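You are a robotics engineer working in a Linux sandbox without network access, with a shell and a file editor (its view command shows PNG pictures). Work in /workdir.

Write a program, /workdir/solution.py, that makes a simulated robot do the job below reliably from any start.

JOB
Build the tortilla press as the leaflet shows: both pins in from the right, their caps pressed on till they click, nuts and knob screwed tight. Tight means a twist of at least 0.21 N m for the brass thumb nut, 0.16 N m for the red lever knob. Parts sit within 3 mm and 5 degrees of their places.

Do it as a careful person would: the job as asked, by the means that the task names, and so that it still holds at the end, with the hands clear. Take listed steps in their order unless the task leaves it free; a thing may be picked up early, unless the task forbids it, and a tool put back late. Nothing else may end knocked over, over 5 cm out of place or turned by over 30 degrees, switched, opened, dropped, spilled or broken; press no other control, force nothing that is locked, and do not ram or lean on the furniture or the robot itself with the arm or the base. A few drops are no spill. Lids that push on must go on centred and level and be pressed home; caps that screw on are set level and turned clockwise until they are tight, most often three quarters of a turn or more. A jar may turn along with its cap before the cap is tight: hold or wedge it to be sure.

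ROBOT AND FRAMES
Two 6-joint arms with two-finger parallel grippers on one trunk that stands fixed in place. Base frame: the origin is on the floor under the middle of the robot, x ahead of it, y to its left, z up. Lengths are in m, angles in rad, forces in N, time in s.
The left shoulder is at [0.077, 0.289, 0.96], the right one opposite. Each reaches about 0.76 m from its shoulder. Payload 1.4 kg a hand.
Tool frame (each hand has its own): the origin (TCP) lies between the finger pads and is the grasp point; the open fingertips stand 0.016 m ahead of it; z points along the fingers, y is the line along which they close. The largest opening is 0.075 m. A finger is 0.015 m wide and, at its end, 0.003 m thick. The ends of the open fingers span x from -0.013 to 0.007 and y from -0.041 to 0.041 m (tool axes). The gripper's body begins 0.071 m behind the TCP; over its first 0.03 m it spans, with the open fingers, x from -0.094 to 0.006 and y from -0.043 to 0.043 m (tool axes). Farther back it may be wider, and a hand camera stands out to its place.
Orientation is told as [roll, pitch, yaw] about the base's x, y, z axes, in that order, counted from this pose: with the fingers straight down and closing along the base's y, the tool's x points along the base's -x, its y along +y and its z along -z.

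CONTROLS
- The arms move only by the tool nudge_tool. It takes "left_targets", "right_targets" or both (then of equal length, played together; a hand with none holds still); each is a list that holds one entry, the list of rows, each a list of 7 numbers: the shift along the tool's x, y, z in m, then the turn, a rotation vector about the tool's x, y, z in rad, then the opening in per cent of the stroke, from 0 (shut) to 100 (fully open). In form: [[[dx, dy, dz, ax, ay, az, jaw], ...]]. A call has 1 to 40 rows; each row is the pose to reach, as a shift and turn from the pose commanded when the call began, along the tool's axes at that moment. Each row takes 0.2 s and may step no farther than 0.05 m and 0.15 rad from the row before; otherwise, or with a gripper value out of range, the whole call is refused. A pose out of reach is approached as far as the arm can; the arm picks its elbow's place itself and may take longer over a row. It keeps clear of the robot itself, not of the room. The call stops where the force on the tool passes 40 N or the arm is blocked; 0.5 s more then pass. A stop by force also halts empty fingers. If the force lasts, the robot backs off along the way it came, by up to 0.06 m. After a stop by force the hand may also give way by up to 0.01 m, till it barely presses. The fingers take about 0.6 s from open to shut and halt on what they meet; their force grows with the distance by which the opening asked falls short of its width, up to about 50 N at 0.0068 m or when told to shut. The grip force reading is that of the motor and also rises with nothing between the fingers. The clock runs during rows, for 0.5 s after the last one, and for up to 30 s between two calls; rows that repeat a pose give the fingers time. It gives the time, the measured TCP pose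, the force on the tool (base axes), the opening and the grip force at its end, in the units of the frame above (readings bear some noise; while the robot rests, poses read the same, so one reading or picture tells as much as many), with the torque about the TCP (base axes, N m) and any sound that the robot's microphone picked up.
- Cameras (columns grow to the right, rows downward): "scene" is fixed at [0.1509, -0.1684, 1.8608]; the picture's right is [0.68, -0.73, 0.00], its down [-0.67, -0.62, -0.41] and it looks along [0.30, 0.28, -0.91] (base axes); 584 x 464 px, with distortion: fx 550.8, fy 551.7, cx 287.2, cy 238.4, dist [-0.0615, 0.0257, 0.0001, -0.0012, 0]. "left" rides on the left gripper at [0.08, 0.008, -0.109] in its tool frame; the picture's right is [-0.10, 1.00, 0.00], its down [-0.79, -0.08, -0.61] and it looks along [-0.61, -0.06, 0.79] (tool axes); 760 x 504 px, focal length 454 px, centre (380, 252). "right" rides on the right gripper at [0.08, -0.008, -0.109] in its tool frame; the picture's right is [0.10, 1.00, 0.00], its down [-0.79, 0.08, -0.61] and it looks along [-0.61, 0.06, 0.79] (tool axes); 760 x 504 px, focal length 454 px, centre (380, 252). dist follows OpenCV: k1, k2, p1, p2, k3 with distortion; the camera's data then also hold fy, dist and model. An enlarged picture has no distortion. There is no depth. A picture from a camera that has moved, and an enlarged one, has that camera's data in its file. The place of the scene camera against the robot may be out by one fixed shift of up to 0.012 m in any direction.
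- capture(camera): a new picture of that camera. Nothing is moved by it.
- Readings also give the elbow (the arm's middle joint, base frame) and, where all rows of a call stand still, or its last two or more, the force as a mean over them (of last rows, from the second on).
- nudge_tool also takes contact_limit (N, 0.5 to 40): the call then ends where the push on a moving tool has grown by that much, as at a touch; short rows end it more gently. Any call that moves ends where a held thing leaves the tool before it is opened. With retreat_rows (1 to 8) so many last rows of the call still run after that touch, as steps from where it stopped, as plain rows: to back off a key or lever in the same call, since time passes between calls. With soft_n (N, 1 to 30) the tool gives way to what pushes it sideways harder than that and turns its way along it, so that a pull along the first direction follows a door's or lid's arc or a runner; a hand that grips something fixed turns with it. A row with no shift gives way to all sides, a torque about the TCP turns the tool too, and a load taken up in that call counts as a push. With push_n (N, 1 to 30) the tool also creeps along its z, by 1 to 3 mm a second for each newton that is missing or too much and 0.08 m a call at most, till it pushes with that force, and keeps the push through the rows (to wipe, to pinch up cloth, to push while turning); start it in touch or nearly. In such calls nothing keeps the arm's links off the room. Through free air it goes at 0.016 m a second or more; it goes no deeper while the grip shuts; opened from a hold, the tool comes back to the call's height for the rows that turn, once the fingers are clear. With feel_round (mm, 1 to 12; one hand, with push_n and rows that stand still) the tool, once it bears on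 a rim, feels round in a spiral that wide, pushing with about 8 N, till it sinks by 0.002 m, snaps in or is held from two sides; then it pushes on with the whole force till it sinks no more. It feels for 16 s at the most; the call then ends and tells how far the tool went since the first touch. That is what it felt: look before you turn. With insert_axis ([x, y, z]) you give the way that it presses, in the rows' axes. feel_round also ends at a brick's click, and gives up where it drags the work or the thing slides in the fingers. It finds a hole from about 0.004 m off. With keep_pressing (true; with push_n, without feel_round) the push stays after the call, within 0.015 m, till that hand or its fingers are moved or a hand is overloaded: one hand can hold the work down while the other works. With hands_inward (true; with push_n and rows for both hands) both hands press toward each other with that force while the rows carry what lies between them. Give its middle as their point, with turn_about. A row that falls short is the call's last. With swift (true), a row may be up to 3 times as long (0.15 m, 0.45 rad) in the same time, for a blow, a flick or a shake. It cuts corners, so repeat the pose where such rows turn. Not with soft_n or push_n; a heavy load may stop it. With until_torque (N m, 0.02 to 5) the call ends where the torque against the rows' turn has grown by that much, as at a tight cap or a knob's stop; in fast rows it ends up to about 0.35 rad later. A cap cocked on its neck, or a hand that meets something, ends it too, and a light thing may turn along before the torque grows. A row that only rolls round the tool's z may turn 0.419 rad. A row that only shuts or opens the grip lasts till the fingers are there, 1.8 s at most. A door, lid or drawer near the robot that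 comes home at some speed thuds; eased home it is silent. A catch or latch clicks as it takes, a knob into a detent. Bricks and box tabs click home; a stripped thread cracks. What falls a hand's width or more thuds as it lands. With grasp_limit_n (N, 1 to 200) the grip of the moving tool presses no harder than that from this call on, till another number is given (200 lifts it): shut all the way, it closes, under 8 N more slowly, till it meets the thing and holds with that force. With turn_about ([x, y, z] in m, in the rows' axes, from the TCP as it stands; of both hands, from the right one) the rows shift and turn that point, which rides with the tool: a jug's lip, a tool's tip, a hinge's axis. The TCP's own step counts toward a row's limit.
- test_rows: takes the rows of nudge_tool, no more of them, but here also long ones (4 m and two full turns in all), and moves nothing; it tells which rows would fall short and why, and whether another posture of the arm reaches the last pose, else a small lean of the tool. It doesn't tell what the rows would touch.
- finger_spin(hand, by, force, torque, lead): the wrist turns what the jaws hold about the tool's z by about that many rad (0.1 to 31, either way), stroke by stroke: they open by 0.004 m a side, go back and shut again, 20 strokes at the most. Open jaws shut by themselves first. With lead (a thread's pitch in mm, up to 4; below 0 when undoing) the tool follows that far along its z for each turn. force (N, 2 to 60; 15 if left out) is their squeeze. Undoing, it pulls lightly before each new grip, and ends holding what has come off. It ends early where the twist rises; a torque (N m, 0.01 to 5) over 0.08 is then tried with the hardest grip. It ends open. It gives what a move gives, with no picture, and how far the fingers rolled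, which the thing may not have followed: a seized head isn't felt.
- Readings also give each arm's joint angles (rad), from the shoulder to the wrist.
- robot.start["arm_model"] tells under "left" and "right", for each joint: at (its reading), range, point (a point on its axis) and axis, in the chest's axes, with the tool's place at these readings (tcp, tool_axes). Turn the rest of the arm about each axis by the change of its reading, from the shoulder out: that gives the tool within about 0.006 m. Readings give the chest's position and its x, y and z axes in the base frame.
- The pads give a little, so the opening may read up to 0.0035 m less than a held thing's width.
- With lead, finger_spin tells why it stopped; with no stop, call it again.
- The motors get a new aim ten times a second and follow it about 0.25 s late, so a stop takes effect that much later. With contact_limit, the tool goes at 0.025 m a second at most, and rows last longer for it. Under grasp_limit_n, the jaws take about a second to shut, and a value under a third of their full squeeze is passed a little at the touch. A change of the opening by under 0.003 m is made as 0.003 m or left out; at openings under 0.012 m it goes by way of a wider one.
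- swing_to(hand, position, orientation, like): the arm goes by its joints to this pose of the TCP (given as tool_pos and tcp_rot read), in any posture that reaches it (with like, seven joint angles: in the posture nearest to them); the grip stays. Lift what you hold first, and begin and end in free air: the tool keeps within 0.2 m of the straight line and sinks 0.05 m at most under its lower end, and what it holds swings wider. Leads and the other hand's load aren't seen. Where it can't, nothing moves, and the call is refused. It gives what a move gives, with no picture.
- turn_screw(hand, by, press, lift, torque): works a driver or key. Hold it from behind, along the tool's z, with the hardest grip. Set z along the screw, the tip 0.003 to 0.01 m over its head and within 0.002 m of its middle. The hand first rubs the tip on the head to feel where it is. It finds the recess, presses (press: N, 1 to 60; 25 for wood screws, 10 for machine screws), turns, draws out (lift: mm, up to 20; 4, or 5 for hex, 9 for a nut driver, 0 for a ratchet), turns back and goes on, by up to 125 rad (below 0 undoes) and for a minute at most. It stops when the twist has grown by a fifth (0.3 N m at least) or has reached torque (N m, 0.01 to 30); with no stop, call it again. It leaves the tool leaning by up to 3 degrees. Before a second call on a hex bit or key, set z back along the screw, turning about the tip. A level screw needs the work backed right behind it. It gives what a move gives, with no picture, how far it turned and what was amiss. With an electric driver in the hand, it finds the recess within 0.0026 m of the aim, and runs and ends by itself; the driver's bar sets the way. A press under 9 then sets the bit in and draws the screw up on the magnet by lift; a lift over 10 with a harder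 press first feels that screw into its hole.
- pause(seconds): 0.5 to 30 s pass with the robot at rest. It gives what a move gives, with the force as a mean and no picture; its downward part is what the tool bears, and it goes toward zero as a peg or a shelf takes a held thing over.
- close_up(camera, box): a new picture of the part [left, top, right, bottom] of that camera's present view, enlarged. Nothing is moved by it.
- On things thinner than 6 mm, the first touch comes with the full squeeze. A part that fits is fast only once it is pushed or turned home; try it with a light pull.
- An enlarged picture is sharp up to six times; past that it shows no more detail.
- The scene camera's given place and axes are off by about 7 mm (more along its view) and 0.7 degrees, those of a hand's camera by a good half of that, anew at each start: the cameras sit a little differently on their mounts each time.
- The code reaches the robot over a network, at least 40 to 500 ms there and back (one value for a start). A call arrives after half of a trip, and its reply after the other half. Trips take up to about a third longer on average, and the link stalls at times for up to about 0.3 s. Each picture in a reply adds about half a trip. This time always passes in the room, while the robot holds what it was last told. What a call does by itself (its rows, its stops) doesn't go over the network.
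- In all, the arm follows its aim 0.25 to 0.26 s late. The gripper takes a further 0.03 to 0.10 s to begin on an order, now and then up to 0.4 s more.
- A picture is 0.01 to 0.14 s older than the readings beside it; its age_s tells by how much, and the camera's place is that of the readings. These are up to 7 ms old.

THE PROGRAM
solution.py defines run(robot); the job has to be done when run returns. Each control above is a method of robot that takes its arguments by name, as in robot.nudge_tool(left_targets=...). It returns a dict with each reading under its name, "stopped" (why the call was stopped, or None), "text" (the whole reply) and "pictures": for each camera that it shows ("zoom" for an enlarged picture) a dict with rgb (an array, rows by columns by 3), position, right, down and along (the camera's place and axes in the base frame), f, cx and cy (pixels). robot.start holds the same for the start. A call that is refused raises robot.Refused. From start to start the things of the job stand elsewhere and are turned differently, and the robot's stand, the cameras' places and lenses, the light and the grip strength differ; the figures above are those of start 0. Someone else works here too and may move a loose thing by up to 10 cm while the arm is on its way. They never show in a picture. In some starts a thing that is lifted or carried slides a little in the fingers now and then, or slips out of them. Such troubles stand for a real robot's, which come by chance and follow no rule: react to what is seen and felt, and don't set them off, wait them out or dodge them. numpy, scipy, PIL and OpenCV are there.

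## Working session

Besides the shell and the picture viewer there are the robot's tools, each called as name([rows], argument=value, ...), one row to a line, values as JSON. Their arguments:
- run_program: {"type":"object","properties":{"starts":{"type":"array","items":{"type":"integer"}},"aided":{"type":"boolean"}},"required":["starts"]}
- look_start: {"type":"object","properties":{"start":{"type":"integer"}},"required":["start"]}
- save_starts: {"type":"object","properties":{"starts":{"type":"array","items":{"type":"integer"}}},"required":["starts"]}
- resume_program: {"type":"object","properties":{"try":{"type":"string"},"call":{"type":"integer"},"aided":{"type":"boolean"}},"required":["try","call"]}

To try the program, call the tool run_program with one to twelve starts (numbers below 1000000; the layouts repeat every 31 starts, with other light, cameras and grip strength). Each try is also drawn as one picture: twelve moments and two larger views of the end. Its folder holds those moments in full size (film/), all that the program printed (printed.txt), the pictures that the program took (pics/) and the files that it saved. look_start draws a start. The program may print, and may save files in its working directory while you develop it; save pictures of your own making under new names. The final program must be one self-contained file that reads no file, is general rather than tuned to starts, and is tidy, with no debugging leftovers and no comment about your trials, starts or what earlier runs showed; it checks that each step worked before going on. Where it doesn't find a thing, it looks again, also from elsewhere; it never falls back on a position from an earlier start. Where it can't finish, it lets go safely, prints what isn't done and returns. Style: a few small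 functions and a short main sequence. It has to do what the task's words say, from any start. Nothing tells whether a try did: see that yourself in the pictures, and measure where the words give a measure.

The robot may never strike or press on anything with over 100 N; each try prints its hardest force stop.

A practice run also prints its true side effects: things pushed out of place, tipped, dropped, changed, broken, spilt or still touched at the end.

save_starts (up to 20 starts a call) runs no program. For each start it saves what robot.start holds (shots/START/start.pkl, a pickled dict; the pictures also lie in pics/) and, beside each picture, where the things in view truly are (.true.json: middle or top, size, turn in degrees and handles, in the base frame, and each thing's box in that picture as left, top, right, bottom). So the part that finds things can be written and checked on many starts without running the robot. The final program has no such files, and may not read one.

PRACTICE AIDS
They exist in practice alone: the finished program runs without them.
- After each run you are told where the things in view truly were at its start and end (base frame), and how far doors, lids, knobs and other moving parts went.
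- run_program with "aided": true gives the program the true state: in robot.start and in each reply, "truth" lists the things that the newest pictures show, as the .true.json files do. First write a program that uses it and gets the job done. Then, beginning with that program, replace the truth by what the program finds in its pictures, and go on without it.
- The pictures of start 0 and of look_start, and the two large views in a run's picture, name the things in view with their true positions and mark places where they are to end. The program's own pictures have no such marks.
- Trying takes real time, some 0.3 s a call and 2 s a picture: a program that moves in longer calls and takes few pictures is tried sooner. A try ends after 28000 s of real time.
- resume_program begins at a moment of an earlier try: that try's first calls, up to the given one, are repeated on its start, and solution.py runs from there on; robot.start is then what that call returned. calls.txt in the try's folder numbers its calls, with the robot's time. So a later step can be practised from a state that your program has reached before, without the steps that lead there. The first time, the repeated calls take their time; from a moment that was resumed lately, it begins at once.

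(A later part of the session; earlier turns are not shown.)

```bash
cd /workdir; cat src/e_view.py src/f_arm.py
```

```text
# ---------------------------------------------------------------- pictures

class View:
    size, f, centre = np.array([760, 504]), 453.5, np.array([380, 252])

    def __init__(self, camera):
        self.camera = camera

    def project(self, points):
        return points[..., :2] / np.maximum(points[..., 2:], .01) * self.f + self.centre

    def inside(self, pixels):
        return ((pixels > 3) & (pixels < self.size - 4)).all(-1)


class Picture(View):
    BINS = 8

    def __init__(self, data, camera):
        self.rgb, self.f, self.centre = data["rgb"], data["f"], np.array([data["cx"], data["cy"]])
        self.size, self.camera, self.maps = np.array(self.rgb.shape[1::-1]), camera, {}
        self.soft = cv2.GaussianBlur(self.rgb.astype(np.float32) + 30, (0, 0), .8)
        self.free, self.blockers = np.ones(self.size[::-1] + 2, np.uint8), []

    def blank(self, solids, margin):
        """Strikes out the places where these solids show, so that nothing else is found there."""
        self.blockers += solids
        for shape, T in solids:
            for corners in shape.solids:
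                points = place(inv(self.camera) @ T, corners)
                if points[:, 2].min() > .01:
                    rim = cv2.convexHull(np.int32(self.project(points) + 1.5))
                    cv2.fillConvexPoly(self.free, rim, 0)
                    cv2.polylines(self.free, [rim], True, 0, margin)

    def explain(self, solids):
        """Wipes the edges of these solids off the edge maps, so that what lies on them stands out."""
        self.edge_maps(2)
        self.blockers += solids
        rest = np.ones(self.size[::-1], np.uint8)
        for shape, T in solids:
            edges = Edges(self, shape, T, [solid for solid in self.blockers if solid[1] is not T])
            cv2.polylines(rest, np.int32(edges.pixels[:, None] + edges.tangents[:, None] * [[-3], [3]] + .5), False, 0, 4)
        self.maps, self.ridges = {0: [m * rest for m in self.maps[0]]}, self.ridges[rest[tuple(self.ridges.T)] > 0]

    def index(self, pixels):
        at = np.clip(pixels + 1.5, 0, self.size + 1).astype(int)
        return at[..., 1], at[..., 0]

    def edge_maps(self, blur):
        """For each direction, how near an edge of that direction is, less what is usual thereabouts."""
        if 0 not in self.maps:
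            gx, gy = (cv2.Sobel(np.log(self.soft), cv2.CV_32F, dx, 1 - dx, scale=1 / 8) for dx in (1, 0))
            xx, yy, xy = (cv2.GaussianBlur((a * b).sum(2), (0, 0), 1) for a, b in ((gx, gx), (gy, gy), (gx, gy)))
            power, angle = np.hypot(xx - yy, 2 * xy), np.arctan2(2 * xy, xx - yy)
            power = 120 * power / (power + .035 ** 2)
            self.ridges = np.argwhere((power > 40) & ((power == cv2.dilate(power, np.ones((1, 3)))) | (power == cv2.dilate(power, np.ones((3, 1))))))
            self.angle = cv2.phase(*(cv2.GaussianBlur(a, (0, 0), 2) for a in (xx - yy, 2 * xy))) / 2
            self.maps[0] = [np.uint8(power * np.maximum(np.cos(angle - k * 2 * np.pi / self.BINS), 0) ** 3)
                            for k in range(self.BINS)]
        if blur not in self.maps:
            disc = cv2.getStructuringElement(cv2.MORPH_ELLIPSE, (2 * (blur // 2) + 1,) * 2)
            near = [cv2.GaussianBlur(cv2.dilate(m, disc), (0, 0), blur / 2) for m in self.maps[0]]
            self.maps[blur] = np.array([np.pad(np.int8(m) - np.int8(cv2.blur(m, (41, 41)) // 2), 1) for m in near])
        return self.maps[blur]

    def edge_score(self, pixels, tangents, blur):
        k = np.round(np.arctan2(tangents[..., 0], -tangents[..., 1]) * self.BINS / np.pi).astype(int) % self.BINS
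        return self.edge_maps(blur)[(k, *self.index(pixels))] * np.float32(1 / 120)

    def edges_on_levels(self, heights):
        """Random points of the picture's edges, and the headings there, were they to lie at these heights."""
        self.edge_maps(2)
        ridges = self.ridges[self.free[self.index(self.ridges[:, ::-1])] > 0]
        rows, columns = ridges[RANDOM.integers(0, len(ridges), len(heights))].T
        angles, ends = self.angle[rows, columns], []
        for k in (0, 1):
            rays = np.c_[(np.c_[columns - k * np.sin(angles), rows + k * np.cos(angles)] - self.centre) / self.f, 1 + 0 * rows] @ self.camera[:3, :3].T
            ends.append(self.camera[:2, 3] + rays[:, :2] * ((heights - self.camera[2, 3]) / np.minimum(rays[:, 2], -.01))[:, None])
        return ends[0], np.arctan2(*(ends[1] - ends[0]).T[::-1])

    def paint_score(self, pixels, paint):
        """How well the colours at these pixels agree with a paint (logs of red over green and green over blue)."""
        if paint not in self.maps:
            tint = -np.diff(np.log(np.maximum(self.soft - 22, 1)), axis=2)
            miss = norm(tint - np.clip(tint @ paint / norm(paint) ** 2, .55, 1.3)[..., None] * paint)
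            self.maps[paint] = np.pad(np.uint8(255 * np.exp(-.5 * (miss / (.1 + .07 * norm(paint))) ** 2)), 1)
        return (self.maps[paint] * self.free)[self.index(pixels)].mean(-1) / 255

    def edges_near(self, pixels, normals, reach=5):
        """Offsets along each normal, and the weight of the edge found there, if any."""
        steps = np.arange(-reach - 1.5, reach + 2, .5)
        profile = 0
        for k in (-1.5, 0, 1.5):
            at = (pixels + k * normals[:, ::-1] * [1, -1])[:, None] + normals[:, None] * steps[:, None]
            profile += cv2.remap(self.soft, np.float32(at), None, cv2.INTER_CUBIC, borderMode=cv2.BORDER_REPLICATE) / 3
        slope = norm(profile[:, 2:] - profile[:, :-2])
        a, b, c = slope[:, :-2], slope[:, 1:-1], slope[:, 2:]
        peak = (b > a) & (b >= c)
        offsets = steps[2:-2] + np.where(peak, .25 * (c - a) / np.maximum(2 * b - a - c, 1e-9), 0)
        contrast = b / profile[:, 2:-2].mean(2)
        return offsets, peak * contrast ** 2 / (contrast ** 2 + .04 ** 2)


def unhidden(points, eye, solids):
    """Which points the eye sees past the solids, each a shape and its pose."""
    free = np.ones(len(points), bool)
    for shape, T in solids:
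        to_middle = place(T, shape.middle) - eye
        near = free & (norm(np.cross(unit(points - eye), to_middle)) < shape.radius)
        if near.any():
            free[near] = ~shape.hides(place(inv(T), points[near]), place(inv(T), eye))
    return free


class Edges:
    """The visible edges of a shape in a picture, and how they move with a change of its pose."""

    def __init__(self, picture, shape, T, solids):
        eye, seen = picture.camera[:3, 3], inv(picture.camera) @ T
        at, along, weights, rows = shape.outline(place(inv(T), eye))
        p = place(seen, at)
        tangents = (picture.project(place(seen, at + along * 1e-4)) - picture.project(p)) * 1e4
        keep = picture.inside(picture.project(p)) & (p[:, 2] > .03) & (norm(tangents) * p[:, 2] > .25 * picture.f)
        keep[keep] = unhidden(place(T, at[keep]), eye, [(shape, T), *solids])
        self.at, p, self.tangents, self.weights = at[keep], p[keep], unit(tangents[keep]), weights[keep]
        self.pixels, self.normals, self.scale = picture.project(p), self.tangents[:, ::-1] * [1, -1], picture.f / p[:, 2]
        rates = ((self.normals @ np.eye(2, 3) - np.outer((self.normals * p[:, :2]).sum(1) / p[:, 2], Z))
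                 * self.scale[:, None]) @ seen[:3, :3]
        self.rates, self.rows = np.c_[rates, np.cross(self.at, rates)], rows[keep]
        self.faults = np.hypot(.3, self.scale * shape.fault)
        self.seen, self.shown = seen, self.weights.sum() / weights[~shape.hides(at, place(inv(T), eye))].sum().clip(.1)
        self.trust = min(.25, 40 / max(len(p), 1)) / (.4 ** 2 + (self.scale * .2 * MM) ** 2)

    def evidence(self, trust, found):
        """What edges found at these offsets tell, allowing for a bias along each stretch and for faults of the whole model."""
        at, rows, faults, rates, trust, found = (a[trust > 0] for a in (self.at, self.rows, self.faults, self.rates, trust, found))
        biases = (rows[:, None] == rows) * np.exp(-cdist(at, at) / .04) * np.outer(faults, faults)
        weighted = np.linalg.solve(np.eye(len(at)) + trust[:, None] * biases, trust[:, None] * rates).T
        info, middle = weighted @ rates, at.sum(0) / max(len(at), 1)
        ray = middle - inv(self.seen)[:3, 3]
        A = adjoint(frame(middle, ray + [.01, .02, .03], ray))
        damping = inv(np.eye(6) + info @ A @ spread([.15, .15, 7 * norm(ray)], .15) @ A.T)
        return damping @ info, damping @ weighted @ found


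def sample(weights, count):
    return np.searchsorted(np.cumsum(weights), (np.arange(count) + .5) / count * weights.sum())


def swarm(score, members, blurs, elite=40):
    """Breeds the members toward a better score, on ever sharper edge maps."""
    least = members.std(0) * .015
    for blur in blurs:
        best = members[np.argsort(-score(members, blur))[:elite]]
        steps = (best[RANDOM.integers(0, elite, 700)] - best[RANDOM.integers(0, elite, 700)]) * .45
        members = np.r_[best, best[RANDOM.integers(0, elite, 700)] + steps + RANDOM.normal(size=steps.shape) * least]
    return members[0]


def rough_fit(picture, edges, prior):
    """The change of pose, drawn from the prior, that best lays the edges on those of the picture."""
    pick = sample(edges.weights, 220)
    root = np.linalg.cholesky(prior + np.eye(6) * 1e-12)
    at = edges.at[pick]
    moves = np.array([np.broadcast_to(axis, at.shape) for axis in np.eye(3)] + [np.cross(axis, at) for axis in np.eye(3)])
    p = place(edges.seen, at)
    flow = (picture.project(p + 1e-4 * moves @ edges.seen[:3, :3].T) - edges.pixels[pick]) * 1e4
    flow = np.float32(root.T @ flow.reshape(6, -1))
    doubt = np.sqrt(np.mean(np.sum((edges.rates[pick] @ root) ** 2, axis=1)))

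    def score(members, blur):
        pixels = np.float32(edges.pixels[pick]) + (np.float32(members) @ flow).reshape(len(members), -1, 2)
        return picture.edge_score(pixels, edges.tangents[pick], blur).mean(1) - .003 * (members ** 2).sum(1)

    blurs = [blur for blur in (14, 8, 8, 4, 4) if blur < 2 * doubt] + [2, 2]
    return root @ swarm(score, RANDOM.normal(size=(500 * len(blurs), 6)), blurs)


class Fit:
    """A shape fitted to a picture, starting from a pose and the covariance of that pose."""

    def __init__(self, picture, shape, T, prior, solids):
        self.change, self.share, self.merit, self.pose, self.good = np.zeros(6), 0., 0., T, False
        weight = inv(prior + np.eye(6) * 1e-12)
        for width in (None, 2, 1.3, 1):
            edges = Edges(picture, shape, nudged(T, self.change), solids)
            self.hidden = len(edges.at) < 20
            if self.hidden:
                return
            if width is None:
                self.change = rough_fit(picture, edges, prior)
            else:
                self.refine(picture, edges, weight, width)
        self.scores = picture.edge_score(edges.pixels, edges.tangents, 2)
        self.pose, self.edges, self.merit = nudged(T, self.change), edges, np.average(self.scores, weights=edges.weights)
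        self.good = self.share > .42 and self.merit > .33

    def evidence(self):
        return self.edges.evidence(self.trust, self.found)

    def refine(self, picture, edges, weight, width):
        offsets, strengths = picture.edges_near(edges.pixels, edges.normals)
        offsets = offsets + (edges.rates @ self.change)[:, None]
        width = width * np.maximum(1, edges.scale[:, None] * .3 * MM)
        for _ in range(6):
            likely = strengths * np.exp(-.5 * ((offsets - (edges.rates @ self.change)[:, None]) / width) ** 2)
            total = likely.sum(1) + 1e-9
            self.found, matched = (likely * offsets).sum(1) / total, total / (total + .25)
            self.trust, self.share = matched * edges.trust, matched.mean()
            weighted = edges.rates.T * self.trust
            self.change = np.linalg.solve(weighted @ edges.rates + weight, weighted @ self.found)


def candidates(picture, kind, rest, allowed):
    """Poses on the table at which the part's top edges and colour best agree with the picture."""
    to_camera = inv(picture.camera)
    rest = pose(-place(rest, kind.shape.middle) * [1, 1, 0]) @ rest
    eye = place(inv(rest), Z * 9)
    at, along, weights, _ = kind.shape.outline(eye)
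    seen = ~kind.shape.hides(at, eye) & (abs(along @ rest[2, :3]) < .9)
    at, along = place(rest, at[seen]), along[seen] @ rest[:3, :3].T
    pick = np.unique(sample(weights[seen], 90))
    core = place(rest, kind.core[:12])
    points = np.float32(np.r_[at[pick], at[pick] + along[pick] * MM, core])

    def poses(members):
        T = spin(Z, members[:, 2])
        T[:, :2, 3] = members[:, :2]
        return T

    def score(members, blur):
        first, second, inner = np.split(picture.project(place(np.float32(to_camera @ poses(members)), points)),
                                        [len(pick), 2 * len(pick)], axis=1)
        return picture.edge_score(first, second - first, blur).mean(1) + .25 * picture.paint_score(inner, kind.paint)

    k = RANDOM.integers(0, len(at), 120000)
    spots, headings = picture.edges_on_levels(at[k, 2])
    turns = headings - np.arctan2(along[k, 1], along[k, 0]) + np.pi * (k % 2)
    members = np.c_[spots - (spin(Z, turns) @ np.c_[at[k], 0 * k, ][..., None])[:, :2, 0], turns]
    members = members[allowed(members[:, :2])]
    members = members[picture.paint_score(picture.project(place(to_camera @ poses(members), core[:6])), kind.paint) > .15][:10000]
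    steps = np.array([.004, .004, .004 / kind.shape.radius])
    for blur, kept in ((8, 50), (4, 30), (4, 15), (4, 8), (2, 4), (2, 3)):
        if len(members):
            best = distinct(members[np.argsort(-score(members, blur))], steps * 3, kept)
            moves = spin(Z, best[:, 2])[:, :3, :3] @ (RANDOM.normal(size=(60, *best.shape)) * steps * blur / 8)[..., None]
            moves[:20] = np.stack([np.cos(best[:, 2]), np.sin(best[:, 2]), 0 * best[:, 2]], 1)[..., None] * RANDOM.normal(size=(20, len(best), 1, 1)) * kind.shape.radius / 4
            moves[:5, :, 2] = np.pi
            members = np.r_[best, best + [0, 0, np.pi], (best + moves[..., 0]).reshape(-1, 3)]
    return poses(members[:3]) @ rest


def distinct(ranked, apart, count):
    best = []
    while len(ranked) and len(best) < count:
        best.append(ranked[0])
        ranked = ranked[(abs(wrap(ranked - ranked[0])) > apart).any(1)]
    return np.array(best)


# ---------------------------------------------------------------- what is believed about parts and arms

class Belief:
    """The covariance of a Kalman filter, whose members keep their own means."""

    def __init__(self):
        self.cov, self.members = np.zeros((0, 0)), []

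    def add(self, member, cov):
        first = len(self.cov)
        self.cov = block_diag(self.cov, cov)
        self.members.append(member)
        return slice(first, len(self.cov))

    def fade(self, slot, keep, cov):
        self.cov[slot] *= keep
        self.cov[:, slot] *= keep
        self.cov[slot, slot] += cov

    def update(self, rates, info, pull):
        cross = self.cov @ rates.T
        gain = cross @ inv(np.eye(len(info)) + info @ rates @ cross)
        self.cov -= gain @ info @ cross.T
        self.cov = (self.cov + self.cov.T) / 2
        for member in self.members:
            member.correct((gain @ pull)[member.slot])


class Thing:
    """Something with a pose, counted from its parent (a part or a hand) or else from the robot's base."""

    def __init__(self, belief, name, kind=None):
        self.belief, self.name, self.kind = belief, name, kind
        self.parent, self.local, self.sure, self.strayed, self.last, self.not_at = None, None, False, False, None, []
        self.slot, self.cradled = belief.add(self, np.zeros((6, 6))), kind in CRADLES

    @property
    def pose(self):
        return self.parent.pose @ self.local if self.parent else self.local

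    @property
    def known(self):
        return self.local is not None and (not self.parent or self.parent.known)

    @property
    def middle(self):
        return place(self.pose, self.kind.shape.middle)

    @property
    def rests(self):
        return [*self.kind.rests, *self.kind.falls * self.strayed]

    def rates(self):
        rates = self.parent.rates() if self.parent else np.zeros((6, len(self.belief.cov)))
        rates[:, self.slot] += adjoint(self.pose)
        return rates

    def correct(self, change):
        if self.local is not None:
            self.local = nudged(self.local, change)

    def attach(self, parent, T, cov=np.zeros((6, 6))):
        self.parent, self.local = parent, inv(parent.pose) @ T if parent else T
        self.belief.fade(self.slot, 0, cov)

    def slide(self, shift):
        """Follows a shift along its own axis only."""
        self.correct(np.r_[Z * (shift @ self.pose[:3, 2]), 0, 0, 0])
        self.doubt([0, 0, .2], 0, self.pose)

    def lose(self, mistaken=False):
        self.not_at, self.cradled = ([*self.not_at, self.middle], self.cradled and not self.strayed) if mistaken else ([], False)
        self.last, self.parent, self.local, self.sure, self.strayed = self.middle, None, None, False, True

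    def doubt(self, shift, turn, axes=None):
        self.belief.fade(self.slot, 1, part_spread(self.kind, self.pose, shift, turn, axes))


def part_spread(kind, T, shift, turn, axes=None):
    """Doubt about a part's pose, given in some axes (or the base's, at its middle), in the part's own axes."""
    A = adjoint(inv(T) @ (pose(place(T, kind.shape.middle)) if axes is None else axes))
    A[5] *= not kind.is_round
    return A @ spread(shift, turn) @ A.T


class Arm:
    """Each joint truly stands off its reading by an offset, a flex under torque, backlash and a changing rest."""
    known = True
    ERRORS = np.array([[0, -8, 0, 0, 0, 0], [0, 1, .1, 7, 6, 6], [1, 0, 0, 1.2, 1.7, .7], [0] * 6]) * 1e-3
    DOUBTS = np.array([[22, 14, 10, 28, 28, 55], [.5, .4, .6, 3, 5, 3], [.7, .3, .3, 1.5, 1.5, 1], [1.2, 1.2, 1.5, 3, 3, 3]]) * 1e-3

    def __init__(self, robot, side, belief):
        self.robot, self.side, self.belief = robot, side, belief
        self.errors, self.slot = self.ERRORS.copy(), belief.add(self, np.diag(self.DOUBTS.ravel() ** 2))
        self.q, self.target, self.goal, self.way, self.trim, self.push, self.outside = None, *np.zeros((6, 6))
        self.held, self.braced, self.grasp, self.carrying, self.clicks, self.tries = None, None, None, False, 0, 0
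        self.read(robot.start)
        self.command, self.adrift, self.jaw, self.partner = tool_pose(side, self.q), True, self.width, None
        self.camera = Thing(belief, "camera")
        self.camera.attach(self, self.pose @ MOUNT[side], spread([2.8, 2.8, 3.8], .25))

    def read(self, reply):
        T = pose(reply[self.side + "_tool_pos"], Rotation.from_euler("xyz", reply[self.side + "_tcp_rot"]).as_rotvec())
        q = joints_for(self.side, T @ DOWN)
        if self.q is not None:
            keep = np.exp(-norm(q - self.q) / .25)
            self.errors[3] *= keep
            self.trim *= np.exp(-(norm(q - self.q) / .5) ** 2)
            self.belief.fade(slice(self.slot.stop - 6, self.slot.stop), keep, np.diag(self.DOUBTS[3] ** 2) * (1 - keep ** 2))
        self.q, self.width, self.reply = q, reply[self.side + "_grip_width"], reply
        self.force = reply[self.side + "_contact_force"] + (9.81 * self.held.kind.mass if self.carrying else 0) * Z
        self.torque, self.factors = np.array(reply[self.side + "_wrist_torque"]), self.error_factors(q, self.outside)
        before = self.pose if self.braced else None
        self.correct(np.zeros(24))
        if self.braced:
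            self.braced.slide((self.pose - before)[:3, 3])

    def error_factors(self, q, outside):
        torques = own_torques(self.side, q) + outside
        return np.array([np.ones(6), torques, np.clip(torques / .1 - self.way, -1, 1), np.ones(6)])

    def correct(self, change):
        self.errors += change.reshape(4, 6)
        self.joints = self.q + (self.errors * self.factors).sum(0)
        self.pose = tool_pose(self.side, self.joints)

    def rates(self):
        rates = np.zeros((6, len(self.belief.cov)))
        rates[:, self.slot] = np.tile(joint_twists(self.side, self.joints).T, 4) * self.factors.ravel()
        return rates

    def room(self, T):
        return room(joints_for(self.side, T) - self.errors[0])

    def solids(self):
        return arm_solids(self.side, self.joints, self.width)

    def picture(self, focus=None, reach=.083):
        """A new picture, enlarged to show no more than some reach round a point."""
        point = Z if focus is None else place(inv(self.camera.pose), focus)
        share = View.f * reach / max(point[2], .01) / View.centre[1]
        if focus is None or share > .8:
            return Picture(self.robot.capture(camera=self.side)["pictures"][self.side], self.camera.pose)
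        half = View.centre * max(share, .25)
        middle = np.clip(View(self.camera.pose).project(point), half, View.size - half)
        box = np.r_[middle - half, middle + half].round().astype(int).tolist()
        return Picture(self.robot.close_up(camera=self.side, box=box)["pictures"]["zoom"], self.camera.pose)

    def aims(self, path, push):
        """The commands that bring the soft joints truly along a path, under the load and a growing push."""
        aims = []
        for k, q in enumerate(path, 1):
            load = -(self.push + (push - self.push) * k / len(path))
            if self.carrying:
                centre = place(tool_pose(self.side, q) @ self.held.local, self.held.kind.centre)
                load = load + wrench(centre, -9.81 * self.held.kind.mass * Z)
            moved = abs(q - self.goal) > .004
            self.way, self.goal = np.where(moved, np.sign(q - self.goal), self.way), np.where(moved, q, self.goal)
            self.outside = joint_twists(self.side, q) @ load
            reading = q - (self.errors * self.error_factors(q, self.outside)).sum(0)
            aims.append(reading - self.outside / STIFFNESS + FRICTION * self.way + self.trim)
        self.push, self.target = push, path[-1]
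        return tool_pose(self.side, np.array(aims))

    def follow(self, path, jaw=None, push=np.zeros(6), rest=1):
        """Goes along a path of joint angles, one a row; jaw is the opening at its end, or for each row."""
        aims = self.aims(path, push)
        jaws = np.broadcast_to(self.jaw if jaw is None else jaw, len(aims))
        rows = []
        for before, aim, self.jaw in zip([self.command, *aims], aims, jaws):
            step = twist(inv(before) @ aim)
            rows += [(T, self.jaw) for T in line(before, aim, int(max(norm(step[:3]) / .045, norm(step[3:]) / .14)) + 1)]
        rows += rows[-1:] * rest
        while rows:
            now, rows = rows[:40], rows[40:]
            targets = [[*twist(inv(self.command) @ T).tolist(), float(np.clip(jaw / .00075, 0, 100))] for T, jaw in now]
            reply = self.robot.nudge_tool(**{self.side + "_targets": [targets]})
            for arm in (self, self.partner):
                arm.outside = arm.outside * (not reply["stopped"])
                arm.read(reply)
            self.command = now[-1][0]
            self.clicks += "snap" in reply["text"]
            if reply["stopped"] or "out of reach" in reply["text"]:
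                for arm in (self, self.partner) if reply["stopped"] else (self,):
                    arm.command, arm.adrift, arm.push = tool_pose(arm.side, arm.q), True, np.zeros(6)
                raise (Trouble if reply["stopped"] else FellShort)(f"the {self.side} arm was stopped")

    def move(self, T, speed=.02, **how):
        """Goes straight to a pose, at so many metres a row."""
        step = twist(inv(self.pose) @ T)
        steps = int(max(norm(step[:3]) / speed, norm(step[3:]) / (5 * speed))) + 1
        self.follow(joints_for(self.side, line(self.pose, T, steps)), **how)

    def miss(self, T, point=(0, 0, .01)):
        """How far a point of the tool is from where it is in a pose, with a share for the turn."""
        return norm(place(self.pose, point) - place(T, point)) + .02 * norm(twist(inv(T) @ self.pose)[3:])

    def steer(self, T, point, gain):
        """Trims the commands by what a point of the tool has missed a pose; slight turns are left to the friction."""
        turn = twist(inv(self.pose) @ T)[3:]
        goal = self.pose @ pose(turn=turn - np.clip(turn, -.006, .006))
        goal[:3, 3] += place(T, point) - place(goal, point)
        self.trim = np.clip(self.trim + gain * (joints_for(self.side, goal) - self.joints), -.06, .06)

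    def settle(self, T, within, point=(0, 0, .01)):
        """Goes to a pose, till a point of the tool has truly got there or the hand touches something."""
        for gain in (.8, .6, .5, .3):
            self.move(T)
            touching = norm(self.force) > 4.5
            if touching or self.miss(T, point) < within:
                break
            self.steer(T, point, gain)
        if self.miss(T, point) > (.005 if touching else .009):
            raise Trouble(f"the {self.side} hand is held up by something")

    def grip(self, jaw):
        self.follow([self.joints], jaw, self.push, rest=3)

    def anchor(self):
        """In free air, makes the commanded pose known again."""
        T = self.command @ DOWN
        with suppress(self.robot.Refused):
            self.read(self.robot.swing_to(hand=self.side, position=T[:3, 3].tolist(), like=list(self.reply[self.side + "_joint angles"]),
                                          orientation=Rotation.from_matrix(T[:3, :3]).as_euler("xyz").tolist()))
            self.adrift = False
```

```bash
cd /workdir; cat src/g_plan.py src/h_cell.py src/i_find.py
```

```text
# ---------------------------------------------------------------- planning

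KEEP_OUT = Shape(hulls=[[(x, y, z) for y in (-250, 250) for x, z in ((155, 0), (250, 290), (400, 290), (400, 0))]])
TRUNK = Shape([((-300, -450, 0), (170, 450, 865), 0), ((-300, -60, 0), (10, 60, 1500), 0)],
              [(2, (60, 300 * s, 850), 250, 85, 0) for s in BOTH], grain=200)
SWEEP = np.array([.5, .5, .35, .25, .2, .15])
BACK = pose(-.045 * Z)


def nearby(solids, points):
    low, high = points.min(0) - .05, points.max(0) + .05
    boxes = [place(T, shape.corners) for shape, T in solids]
    return [solid for solid, box in zip(solids, boxes) if (box.min(0) < high).all() and (box.max(0) > low).all()]


def gap_between(solids, others):
    cloud = np.concatenate([place(T, shape.skin) for shape, T in solids])
    return min((shape.distance(place(inv(T), cloud)).min() for shape, T in nearby(others, cloud)), default=.05)


def clearance(arm, q, width, solids, floor=BOARD, load=None):
    """For each posture, how far the arm with its load stays from the solids and from the floor, beyond its errors."""
    chain = links(arm.side, np.atleast_2d(q))
    cloud = np.concatenate([place(T, shape.skin) for shape, T in hand_solids(np.eye(4), width)])
    margins = np.clip(.08 * norm(cloud * [1, 0, 1] - [0, 0, .01]), .0015, .015)
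    if load:
        cloud = np.r_[cloud, place(load.local, load.kind.shape.skin[::1 + len(load.kind.shape.skin) // 300])]
    points = np.concatenate([place(chain[5] @ TOOL, cloud)] + [place(chain[j], LIMBS[j].skin) for j in (2, 3)], axis=1)
    gaps, heights = np.full(points.shape[:2], .06), points[..., 2] - floor
    for shape, T in nearby(solids, points.reshape(-1, 3)):
        box = place(T, shape.corners)
        near = ((points > box.min(0) - .05) & (points < box.max(0) + .05)).all(-1)
        gaps[near] = np.minimum(gaps[near], shape.distance(place(inv(T), points[near])))
    margins = np.r_[margins, np.zeros(len(cloud) - len(margins)), np.full(points.shape[1] - len(cloud), .01)]
    return (np.array([gaps, heights]) - margins).min(2).T


def detours(arm, q):
    """Postures by way of which the arm might leave this one."""
    T = tool_pose(arm.side, q)
    inward = unit((SHOULDER[arm.side] - T[:3, 3]) * [1, 1, 0])
    shifts = [up * Z + back * inward for up, back in product((.04, .1, .18), (0, .08, .18))] + [-.06 * T[:3, 2]]
    ways = np.r_[joints_for(arm.side, np.array([pose(shift) @ T for shift in shifts])), [[q[0], 0, -.2, -.4, 0, q[5]]],
                 q + RANDOM.normal([0, -.25, -.1, -.1, 0, 0], .2, (25, 6))]
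    return ways[room(ways - arm.errors[0]) > .12]


def eased(corners, step):
    """Joint angles at most about a step apart along the corners, gentle at both ends, and how far each has come."""
    lengths = np.r_[0, np.cumsum(norm(np.diff(corners, axis=0) * SWEEP))]
    far = (1 - np.cos(np.linspace(0, np.pi, int(lengths[-1] / step * 1.5) + 4))) / 2 * lengths[-1]
    return np.array([np.interp(far, lengths, column) for column in np.transpose(corners)]).T, far


def route(arm, goal, width, solids, floor, care=1.):
    """A short path of joint angles that keeps clear of everything, or None. Near its ends it may keep less clear.
    With full care, a load stays over the table."""
    def gaps(q):
        return clearance(arm, q, width, solids, floor, arm.held)

    def need(end, far):
        return np.minimum(gaps(end) - .002 + care * np.outer(far, [.1, .35]), care * np.array([.018, .07]))

    @cache
    def free(a, b):
        path, far = eased([a, b], .03)
        least = np.minimum(need(a, far), need(b, far[-1] - far))
        return all((gaps(path[k::3]) > least[k::3]).all() for k in (1, 2, 0))

    def ways_from(end):
        ways = detours(arm, end)
        if arm.held and care == 1:
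            ways = ways[tool_pose(arm.side, ways)[:, 0, 3] > min(arm.pose[0, 3], tool_pose(arm.side, goal)[0, 3]) - .02]
        return map(tuple, [end, *ways[(gaps(ways) > need(end, norm((ways - end) * SWEEP))).all(1)]])

    tracks = product([tuple(arm.joints)], ways_from(arm.joints), ways_from(goal), [tuple(goal)])
    for corners in sorted(tracks, key=lambda corners: norm(np.diff(corners, axis=0) * SWEEP).sum()):
        if free(*corners[:2]) and free(*corners[2:]) and free(*corners[1:3]):
            return eased(corners, .045)[0][1:]


class Station:
    """What it costs an arm to have a part along some poses, for each grasp and each like turn of the part.
    After failed tries, chance has a say and tighter grasps are allowed."""

    def __init__(self, arm, kind, poses, solids, floor, grasps=None, force=0., slack=0., extra=0.):
        self.arm, self.poses, self.solids, self.floor, self.grasps = arm, poses, solids, floor, grasps or kind.grasps
        slack += .0005 * max(arm.tries - 2, 0)
        self.force, self.slack, self.extra = force, slack, extra
        hands = np.array([grasp.tool for grasp in self.grasps])[:, None, None]
        tools = np.array(poses) @ kind.likes[:, None] @ hands
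        tools = np.concatenate([tools, tools[:, :, -1:] @ BACK], axis=2)
        self.q = joints_for(arm.side, tools)
        free = room(self.q - arm.errors[0]).min(-1)
        lowest = place(tools[:, :, -2], np.r_[PALM.corners[:8], LENS.corners[:8]])[..., 2].min(-1)
        self.cost = np.where((free > .12 - 8 * slack) & (lowest > floor + .008 - slack), 1, np.inf) * (
            .15 / np.maximum(free - .08, .01) + .5 * (1 + tools[:, :, -2, 2, 2]) + .05 * abs(self.q[:, :, -2, 5]))
        self.cost += 1.5 * (place(tools[:, :, -2], TIP * Z)[..., 2] < BOARD + .003)
        if force:
            push = wrench(poses[-1][:3, 3], force * poses[-1][:3, 2])
            give = joint_twists(arm.side, self.q[:, :, -2]) @ push / STIFFNESS
            self.cost += np.where(room(self.q[:, :, -2] - arm.errors[0] - give) > .1, 6 * norm(give), np.inf)
        self.cost += .7 * min(arm.tries, 2) * RANDOM.random((len(self.grasps), 1))
        self.checked = np.zeros(self.cost.shape, bool)

    def favour_long_strokes(self):
        for g, like in np.argwhere(self.cost < np.inf):
            self.clear(g, like)
        steps = np.cumprod([np.roll(self.cost, k, axis=1) < np.inf for k in range(ROUND)], axis=0).sum(0)
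        self.cost = self.cost / 4 + 25 / np.clip(steps - .7, .3, 8)

    def clear(self, g, like):
        if not self.checked[g, like]:
            q, grasp = self.q[g, like], self.grasps[g]
            self.checked[g, like] = True
            gap = np.r_[clearance(self.arm, np.r_[q, [(q[-1] + q[-2]) / 2]], grasp.opening, self.solids, self.floor),
                        clearance(self.arm, q[-2], grasp.width, self.solids, self.floor)]
            T = tool_pose(self.arm.side, q[-2])
            blind = not unhidden(T[None, :3, 3], place(T, MOUNT[self.arm.side][:3, 3]), self.solids)[0]
            self.cost[g, like] += np.inf if gap.min() < -self.slack else 2 * blind + np.exp(-gap[:, 0].min() / .002)
        return self.cost[g, like] < np.inf

    def best_like(self, g):
        return next((like for like in np.argsort(self.cost[g]) if self.cost[g, like] < np.inf and self.clear(g, like)), None)


def cheapest_grasp(*stations):
    """The cost and number of the grasp that looks best at all the stations."""
    costs = sum(station.cost.min(1) + station.extra for station in stations) + [grasp.cost for grasp in stations[0].grasps]
    return costs.min(), costs.argmin()


def best_plan(plans):
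    """A plan is an extra cost and some legs, a leg the stations that one grasp has to serve. Gives the price of the
    cheapest plan that is free of collisions, and its legs, each with the number of its grasp."""
    def price(plan):
        return plan[0] + sum(cheapest_grasp(*leg)[0] for leg in plan[1])

    prices = np.array([price(plan) for plan in plans] + [np.inf])
    while prices.min() < np.inf:
        k = prices.argmin()
        legs = [(leg, cheapest_grasp(*leg)[1]) for leg in plans[k][1]]
        if (price(plans[k]) <= prices[k] and all(station.best_like(g) is not None for leg, g in legs for station in leg)
                and price(plans[k]) <= prices[k]):
            return prices[k], legs
        prices[k] = price(plans[k])
    return np.inf, []


def best_station(stations):
    return best_plan([(0, [[station]]) for station in stations])[1]


def viewpoints(arm, focus, distance, steep=0., across=0 * Z):
    """Postures that look at a point from about that far, with their cameras and merits, the promising ones mostly first."""
    count = 6000
    toward = unit(RANDOM.normal(size=(count, 3)))
    toward[:, 2] = -abs(toward[:, 2])
    far = distance * RANDOM.uniform(.75, 1.7, count)
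    cameras = frame(focus - toward * far[:, None], RANDOM.normal(size=(count, 3)), toward) @ pose(turn=-.22 * X)
    q = joints_for(arm.side, cameras @ inv(arm.camera.local))
    merit = steep * -toward[:, 2] - abs(far / distance - 1) - .5 * norm((q - arm.joints) * SWEEP) - 3 * (toward @ across) ** 2
    keep = np.flatnonzero((room(q - arm.errors[0]) > .2) & (toward[:, 2] < -.25))
    keep = keep[np.argsort(RANDOM.normal(-merit[keep], .5))]
    return zip(q[keep], cameras[keep], merit[keep])


def showing(shape, T, focus, reach):
    """Rates a view by how much of a shape it shows near a point."""
    def rate(view, solids):
        near = [norm(place(T, at) - focus) < reach for at in (Edges(view, shape, T, solids).at, shape.at)]
        return 5 * np.sqrt(near[0].sum() / (near[1].sum() + 1))
    return rate

# ---------------------------------------------------------------- the work cell: travelling and looking

PATCH = Shape([((-110, -150, -1), (110, 150, 0), 0)], rings=[(2, (0, 0, 0), 70, 1)], grain=100)
PUSH = [5, 5, .3], [.3, .3, 2]
PARTS = [("base", BASE), ("plate", PLATE), ("lever", LEVER), ("block", BLOCK), ("fork", FORK),
         ("long pin", LONG_PIN), ("short pin", SHORT_PIN), ("knob", KNOB), ("first cap", CAP), ("second cap", CAP),
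         ("first nut", NUT), ("second nut", NUT)]


class Cell:
    def __init__(self, robot):
        self.belief = Belief()
        self.arms = left, right = [Arm(robot, side, self.belief) for side in SHOULDER]
        left.partner, right.partner = right, left
        self.parts = {name: Thing(self.belief, name, kind) for name, kind in PARTS}
        self.base, self.finger = self.parts["base"], Thing(self.belief, "finger")
        self.origin = np.array([.42, .12, TABLE])
        self.floor, self.cradles, self.spots, self.passage, self.built = BOARD + .07, [], [], [], [self.base]
        self.seats = {}

    def left_of_press(self):
        return self.arms[int(self.base.pose[1, 1] < 0)]

    def clicks(self):
        return sum(arm.clicks for arm in self.arms)

    def caps(self):
        return sum(part.kind is CAP for part in self.built)

    def things(self, *but):
        return [(part.kind.shape, part.pose) for part in self.parts.values() if part.known and part not in but]

    def obstacles(self, *but):
        """The parts that lie still, the cradles, the robot's trunk and the zone behind the press where the leaflet stands."""
        held = [arm.held for arm in self.arms]
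        return self.things(*but, *held) + self.cradles + [(TRUNK, np.eye(4)), (KEEP_OUT, pose(self.origin))]

    def around(self, arm):
        other = arm.partner
        return self.obstacles() + other.solids() + ([(other.held.kind.shape, other.held.pose)] if other.held else [])


def travel(cell, arm, q, jaw=None):
    """Takes the arm through free air to a posture; closer past things if need be, and anew if it falls short."""
    for care in (1, .5, .3, .2):
        path = route(arm, q, max(jaw or 0, arm.width), cell.around(arm), cell.floor, care)
        if path is not None:
            if arm.adrift:
                arm.anchor()
            arm.trim *= 0
            with suppress(FellShort):
                arm.follow(path, jaw, rest=2)
                return check_load(arm)
    raise Trouble(f"no free way for the {arm.side} arm")


def check_load(arm, share=1.):
    """Allows for a slide of the held part, and notices its loss."""
    part = arm.held
    if part and arm.width < arm.grasp.width - .006:
        arm.held, arm.grasp, arm.carrying = None, None, False
        part.lose()
        raise Trouble(f"the {part.name} slipped out of the fingers")
    if part:
        part.doubt(share * np.array([1.5, .2, 1.5]), share * np.array([.5, 2.5, .5]), arm.pose @ pose(.008 * Z))


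def park(cell, arm):
    home = np.array([.7 * np.sign(SHOULDER[arm.side][1]), -.1, 0, -.3, 0, 0])
    if norm(arm.joints - home) > .2 and not arm.grasp:
        travel(cell, arm, home)


def aim_camera(cell, arm, views, rate, shunned=()):
    """Moves the arm to the best of some views that is free; tells whether there was one."""
    solids, rated = cell.around(arm), []
    for q, camera, merit in views:
        if len(rated) < 70 and (clearance(arm, q, arm.width, [*solids, *shunned], cell.floor, arm.held) > [.025, .06]).all():
            rated.append((merit + rate(View(camera), solids + hand_solids(tool_pose(arm.side, q), arm.width)[1:]), q))
    for _, q in sorted(rated, key=lambda view: -view[0])[:4]:
        if route(arm, q, arm.width, cell.around(arm), cell.floor) is not None:
            travel(cell, arm, q)
            return True
    return False


def blockers(cell, arm, thing):
    return cell.things(thing) + arm.solids()[1:4] + arm.partner.solids()


def track(cell, arm, picture, thing, shape=None):
    """Fits a thing to the arm's newest picture and, if it fits, learns from it. It may have been pushed a little."""
    picture.camera = arm.camera.pose
    rates = adjoint(inv(thing.pose)) @ (thing.rates() - arm.camera.rates())
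    rates[5] *= not (thing.kind and thing.kind.is_round)
    solids, prior = [] if shape else blockers(cell, arm, thing), rates @ cell.belief.cov @ rates.T
    fit = Fit(picture, shape or thing.kind.shape, thing.pose, prior, solids)
    if 0 < fit.merit < .5 and len(fit.edges.at) > 50 and thing.parent not in cell.arms:
        pushed = Fit(picture, thing.kind.shape, thing.pose, prior + part_spread(thing.kind, thing.pose, *PUSH), solids)
        if pushed.merit > max(fit.merit + .13, .5):
            fit = pushed
            (cell.base if thing in cell.built and thing.kind is not LEVER else thing).doubt(*PUSH)
    if fit.good and thing.kind is KNOB and not thing.sure:
        stem = place(fit.pose, KNOB_STEM)
        stem = picture.project(place(inv(picture.camera), stem[unhidden(stem, picture.camera[:3, 3], solids)]))
        fit.good = len(stem) < 8 or picture.paint_score(stem, RED) > .4
    if fit.good:
        cell.belief.update(rates, *fit.evidence())
    picture.camera = arm.camera.pose
    return fit


def look(cell, arm, *parts, focus=None):
    """Takes a picture and tells which parts of the press, and of those given, it shows (or hides) as expected."""
    picture = arm.picture(focus)
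    fits = {part: track(cell, arm, picture, part) for part in dict.fromkeys([*cell.built, *parts])}
    return [part for part, fit in fits.items() if fit.good or fit.hidden and part in parts]


def wide_look(cell, arm):
    """A whole picture, from which the camera's place on the hand and the arm's errors are learnt first."""
    picture = arm.picture()
    for s in BOTH if arm.width > .06 and not arm.held else ():
        cell.finger.attach(arm, arm.pose @ pose(s * arm.width / 2 * Y), spread(.3, .1))
        track(cell, arm, picture, cell.finger, FINGER_EDGES[s])
    if cell.base.known:
        track(cell, arm, picture, cell.base)
    picture.blank(arm.solids()[1:4], 20)
    picture.blank(arm.partner.solids(), 1)
    return picture


def sweep(cell, arm, x, y):
    """A whole picture of the table round a point, if the arm can take one."""
    focus = np.array([x, y, BOARD])
    with suppress(Trouble):
        park(cell, arm.partner)
        if aim_camera(cell, arm, viewpoints(arm, focus, .36, 4), showing(PATCH, pose(focus), focus, .17)):
            return [wide_look(cell, arm)]
    return []

# ---------------------------------------------------------------- finding the parts

LEVELS = {.006: "base", .034: "base", .054: "plate", .072: "plate", .094: "block", .12: "lever"}


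def strike_out(picture, part):
    kind = part.kind
    fit = Fit(picture, kind.shape, part.pose, part_spread(kind, part.pose, 5, 2), picture.blockers)
    picture.blank([(kind.shape, fit.pose if fit.good else part.pose)], 1)


def rated(picture, part, T):
    """How well a picture shows a part near a pose, and the pose that it shows."""
    kind = part.kind
    for tilt in (10, 4) if part.strayed else (5,) if kind in (BLOCK, LEVER, KNOB, PLATE) else (2,):
        fit = Fit(picture, kind.shape, T, part_spread(kind, T, 4, [tilt, tilt, 2]), picture.blockers)
        T = fit.pose
    if fit.hidden:
        return 0, T
    paint = picture.paint_score(picture.project(place(fit.edges.seen, kind.core)), kind.paint)
    return (fit.merit + .25 * paint) * min(1, fit.edges.shown / .8) ** .5, T


def sighting(pictures, part, allowed, levels=(BOARD,), possible=lambda T: True):
    """The rating and pose of the best match for a part that rests on one of some levels."""
    matches = [rated(picture, part, T) for picture, rest, level in product(pictures, part.rests, levels)
               for T in candidates(picture, part.kind, pose((level - .002) * Z) @ rest, allowed)]
    return max((match for match in matches if possible(match[1])), key=lambda match: match[0], default=(0, None))


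def found_at(part, T):
    part.attach(None, T, part_spread(part.kind, T, 7, [5, 5, 4]))
    part.sure = False


def zone(cell, part, middle, reach):
    """Tells which points lie within reach of a middle, but for the part's twin and places where it was seen by mistake."""
    twins = [twin.middle for twin in cell.parts.values() if twin.kind is part.kind and twin.known and not twin.parent]
    return lambda xy: np.all([(abs(xy - middle[:2]) < reach).all(1)] + [norm(xy - at[:2]) > .025 for at in part.not_at + twins], axis=0)


def search(cell, pictures, parts):
    """Looks for parts on the table, the largest first, and tells whether it found them all."""
    for picture, part in product(pictures, cell.parts.values()):
        if part.known:
            strike_out(picture, part)
    for part in parts:
        rating, T = sighting(pictures, part, zone(cell, part, cell.origin - .03 * X, [.22, .62]))
        if rating > .62:
            found_at(part, T)
            for picture in pictures:
                strike_out(picture, part)
    return all(part.known for part in parts)


def search_press(cell, pictures, part):
    """Looks for a part that has fallen on the press or against it."""
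    levels = [TABLE + level for level, name in LEVELS.items() if cell.parts[name] in cell.built]
    for picture in pictures:
        picture.explain(cell.things())
    rating, T = sighting(pictures, part, zone(cell, part, cell.origin, .16), levels,
                         lambda T: abs(gap_between([(part.kind.shape, T)], cell.things())) < .008)
    if rating > .66:
        found_at(part, T)
    return part.known


def hunt(cell, part, near):
    """Looks for a part round a point, then on the press and all over the table, with either hand."""
    grid = [cell.origin[:2] + offset for offset in product((-.12, .05), np.arange(-.45, .5, .15))]
    for count, spot in enumerate([near[:2], near[:2]] + sorted(grid, key=lambda spot: norm(spot - near[:2]))):
        spot = spot + RANDOM.uniform(-.03, .03, 2)
        arm = min(cell.arms, key=lambda arm: norm(spot - SHOULDER[arm.side][:2]) + 9 * bool(arm.held))
        if search(cell, sweep(cell, arm, *spot), [part]):
            return
        if part.strayed and cell.base.known and count % 3 == 1 and search_press(cell, sweep(cell, arm, *cell.origin[:2]), part):
            return
    part.not_at = []
    raise Trouble(f"the {part.name} was not found")


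def survey(cell):
    """Finds the base, then the parts to its left and right."""
    parts = list(cell.parts.values())
    hunt(cell, cell.base, cell.origin + .05 * X)
    T = frame([*cell.base.pose[:2, 3], TABLE], cell.base.pose[:3, 1], Z)
    cell.base.attach(None, T, part_spread(BASE, T, [15, 15, .3], [.4, .4, 3]))
    cell.origin, cell.base.sure = np.r_[cell.base.middle[:2], TABLE], True
    for arm, side, wanted in zip(cell.arms, (1, -1), (parts[1:4], parts[4:])):
        offsets = [(0, 0), (-.1, .25), (.06, .27)] + [(0, .38)] * (side > 0)
        pictures = [picture for x, y in offsets for picture in sweep(cell, arm, *cell.origin[:2] + [x, side * y])]
        search(cell, pictures, wanted)
        for part in wanted:
            part.last = cell.origin + side * .27 * Y
    for part in parts:
        if not part.known:
            with suppress(Trouble):
                hunt(cell, part, part.last)
    cell.floor = BOARD


def turned_round(part):
    """The part's pose had it lain the other way round."""
    return spin(Z, np.pi, part.middle) @ part.pose


def way_round(cell, arm, picture, part):
    """How much better a picture shows the part as believed than the other way round, by the edges that differ."""
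    kind, solids = part.kind, blockers(cell, arm, part)
    fits = [Fit(picture, kind.shape, T, part_spread(kind, T, 1.5, 2), solids) for T in (part.pose, turned_round(part))]
    if not all(fit.merit for fit in fits):
        return 0
    apart = norm(fits[0].edges.pixels[:, None] - fits[1].edges.pixels) / fits[0].edges.scale.mean()
    differing = [apart.min(1) > .0016, apart.min(0) > .0016]
    return np.subtract(*[((fit.scores - .3) * fit.edges.weights)[own].sum() for fit, own in zip(fits, differing)])


def recheck(cell, arm, picture, part):
    """Takes up another pose for a loose part if the picture shows that one clearly better; tells whether it is far off."""
    kind, before, picture.blockers = part.kind, part.pose, blockers(cell, arm, part)
    level = max(underside(kind, before) - .006 * part.cradled, BOARD)
    rating, T = sighting([picture], part, lambda xy: norm(xy - part.middle[:2]) < .03, [level])
    if rating > max(rated(picture, part, before)[0] + .06, .62):
        found_at(part, T)
    return norm(place(part.pose @ kind.likes, kind.shape.corners) - place(before, kind.shape.corners)).max(1).min() > .012


def inspect(cell, part, focus=None):
    """Looks closely at a part from several sides; tells whether it is where it was believed to be."""
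    arms = sorted((arm for arm in cell.arms if not arm.held), key=lambda arm: norm(part.middle - SHOULDER[arm.side]))
    size, loose = part.kind.shape.radius if focus is None else .02, not part.parent and part is not cell.base
    view, hits, evidence, last = 0 * Z, 0, 0, 4
    for count in range(9):
        if count > last or hits >= 2 and (evidence > 1 or part.sure or not (loose and part.kind.two_ways)):
            break
        arm, point = arms[0], part.middle if focus is None else focus
        park(cell, arm.partner)
        if not aim_camera(cell, arm, viewpoints(arm, point, .17 + 1.2 * size, 1, view),
                          showing(part.kind.shape, part.pose, point, .1 + .4 * size)):
            arms.reverse()
            continue
        view, picture = unit(point - arm.camera.pose[:3, 3]), arm.picture()
        for other in dict.fromkeys([cell.base, part.parent or cell.base]) if part is not cell.base else ():
            track(cell, arm, picture, other)
        if loose and recheck(cell, arm, picture, part):
            hits, evidence, last = 0, 0, max(last, count + 2)
        if loose and part.kind.two_ways and not part.sure:
            if part.kind is CAP and track(cell, arm, picture, part).good:
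                picture = arm.picture(part.middle, .035)
            evidence += way_round(cell, arm, picture, part)
            if evidence < 0:
                evidence = -evidence
                part.attach(None, turned_round(part), part_spread(part.kind, turned_round(part), 4, 4))
        hits += track(cell, arm, picture, part).good
    part.sure = hits >= 2
    return part.sure


def locate(cell, part):
    """Makes sure of where a part lies, and finds it again if it has been pushed, moved or dropped."""
    trusted = part.sure
    for attempt in range(5):
        if not part.known:
            hunt(cell, part, part.last)
        if inspect(cell, part):
            return
        if part is cell.base and attempt < 2:
            part.doubt([25, 25, .3], [.3, .3, 5])
        elif part.parent and not attempt:
            part.doubt(4, 6)
        else:
            part.lose(mistaken=not trusted)
            trusted = False
    raise Trouble(f"the {part.name} could not be made out")
```

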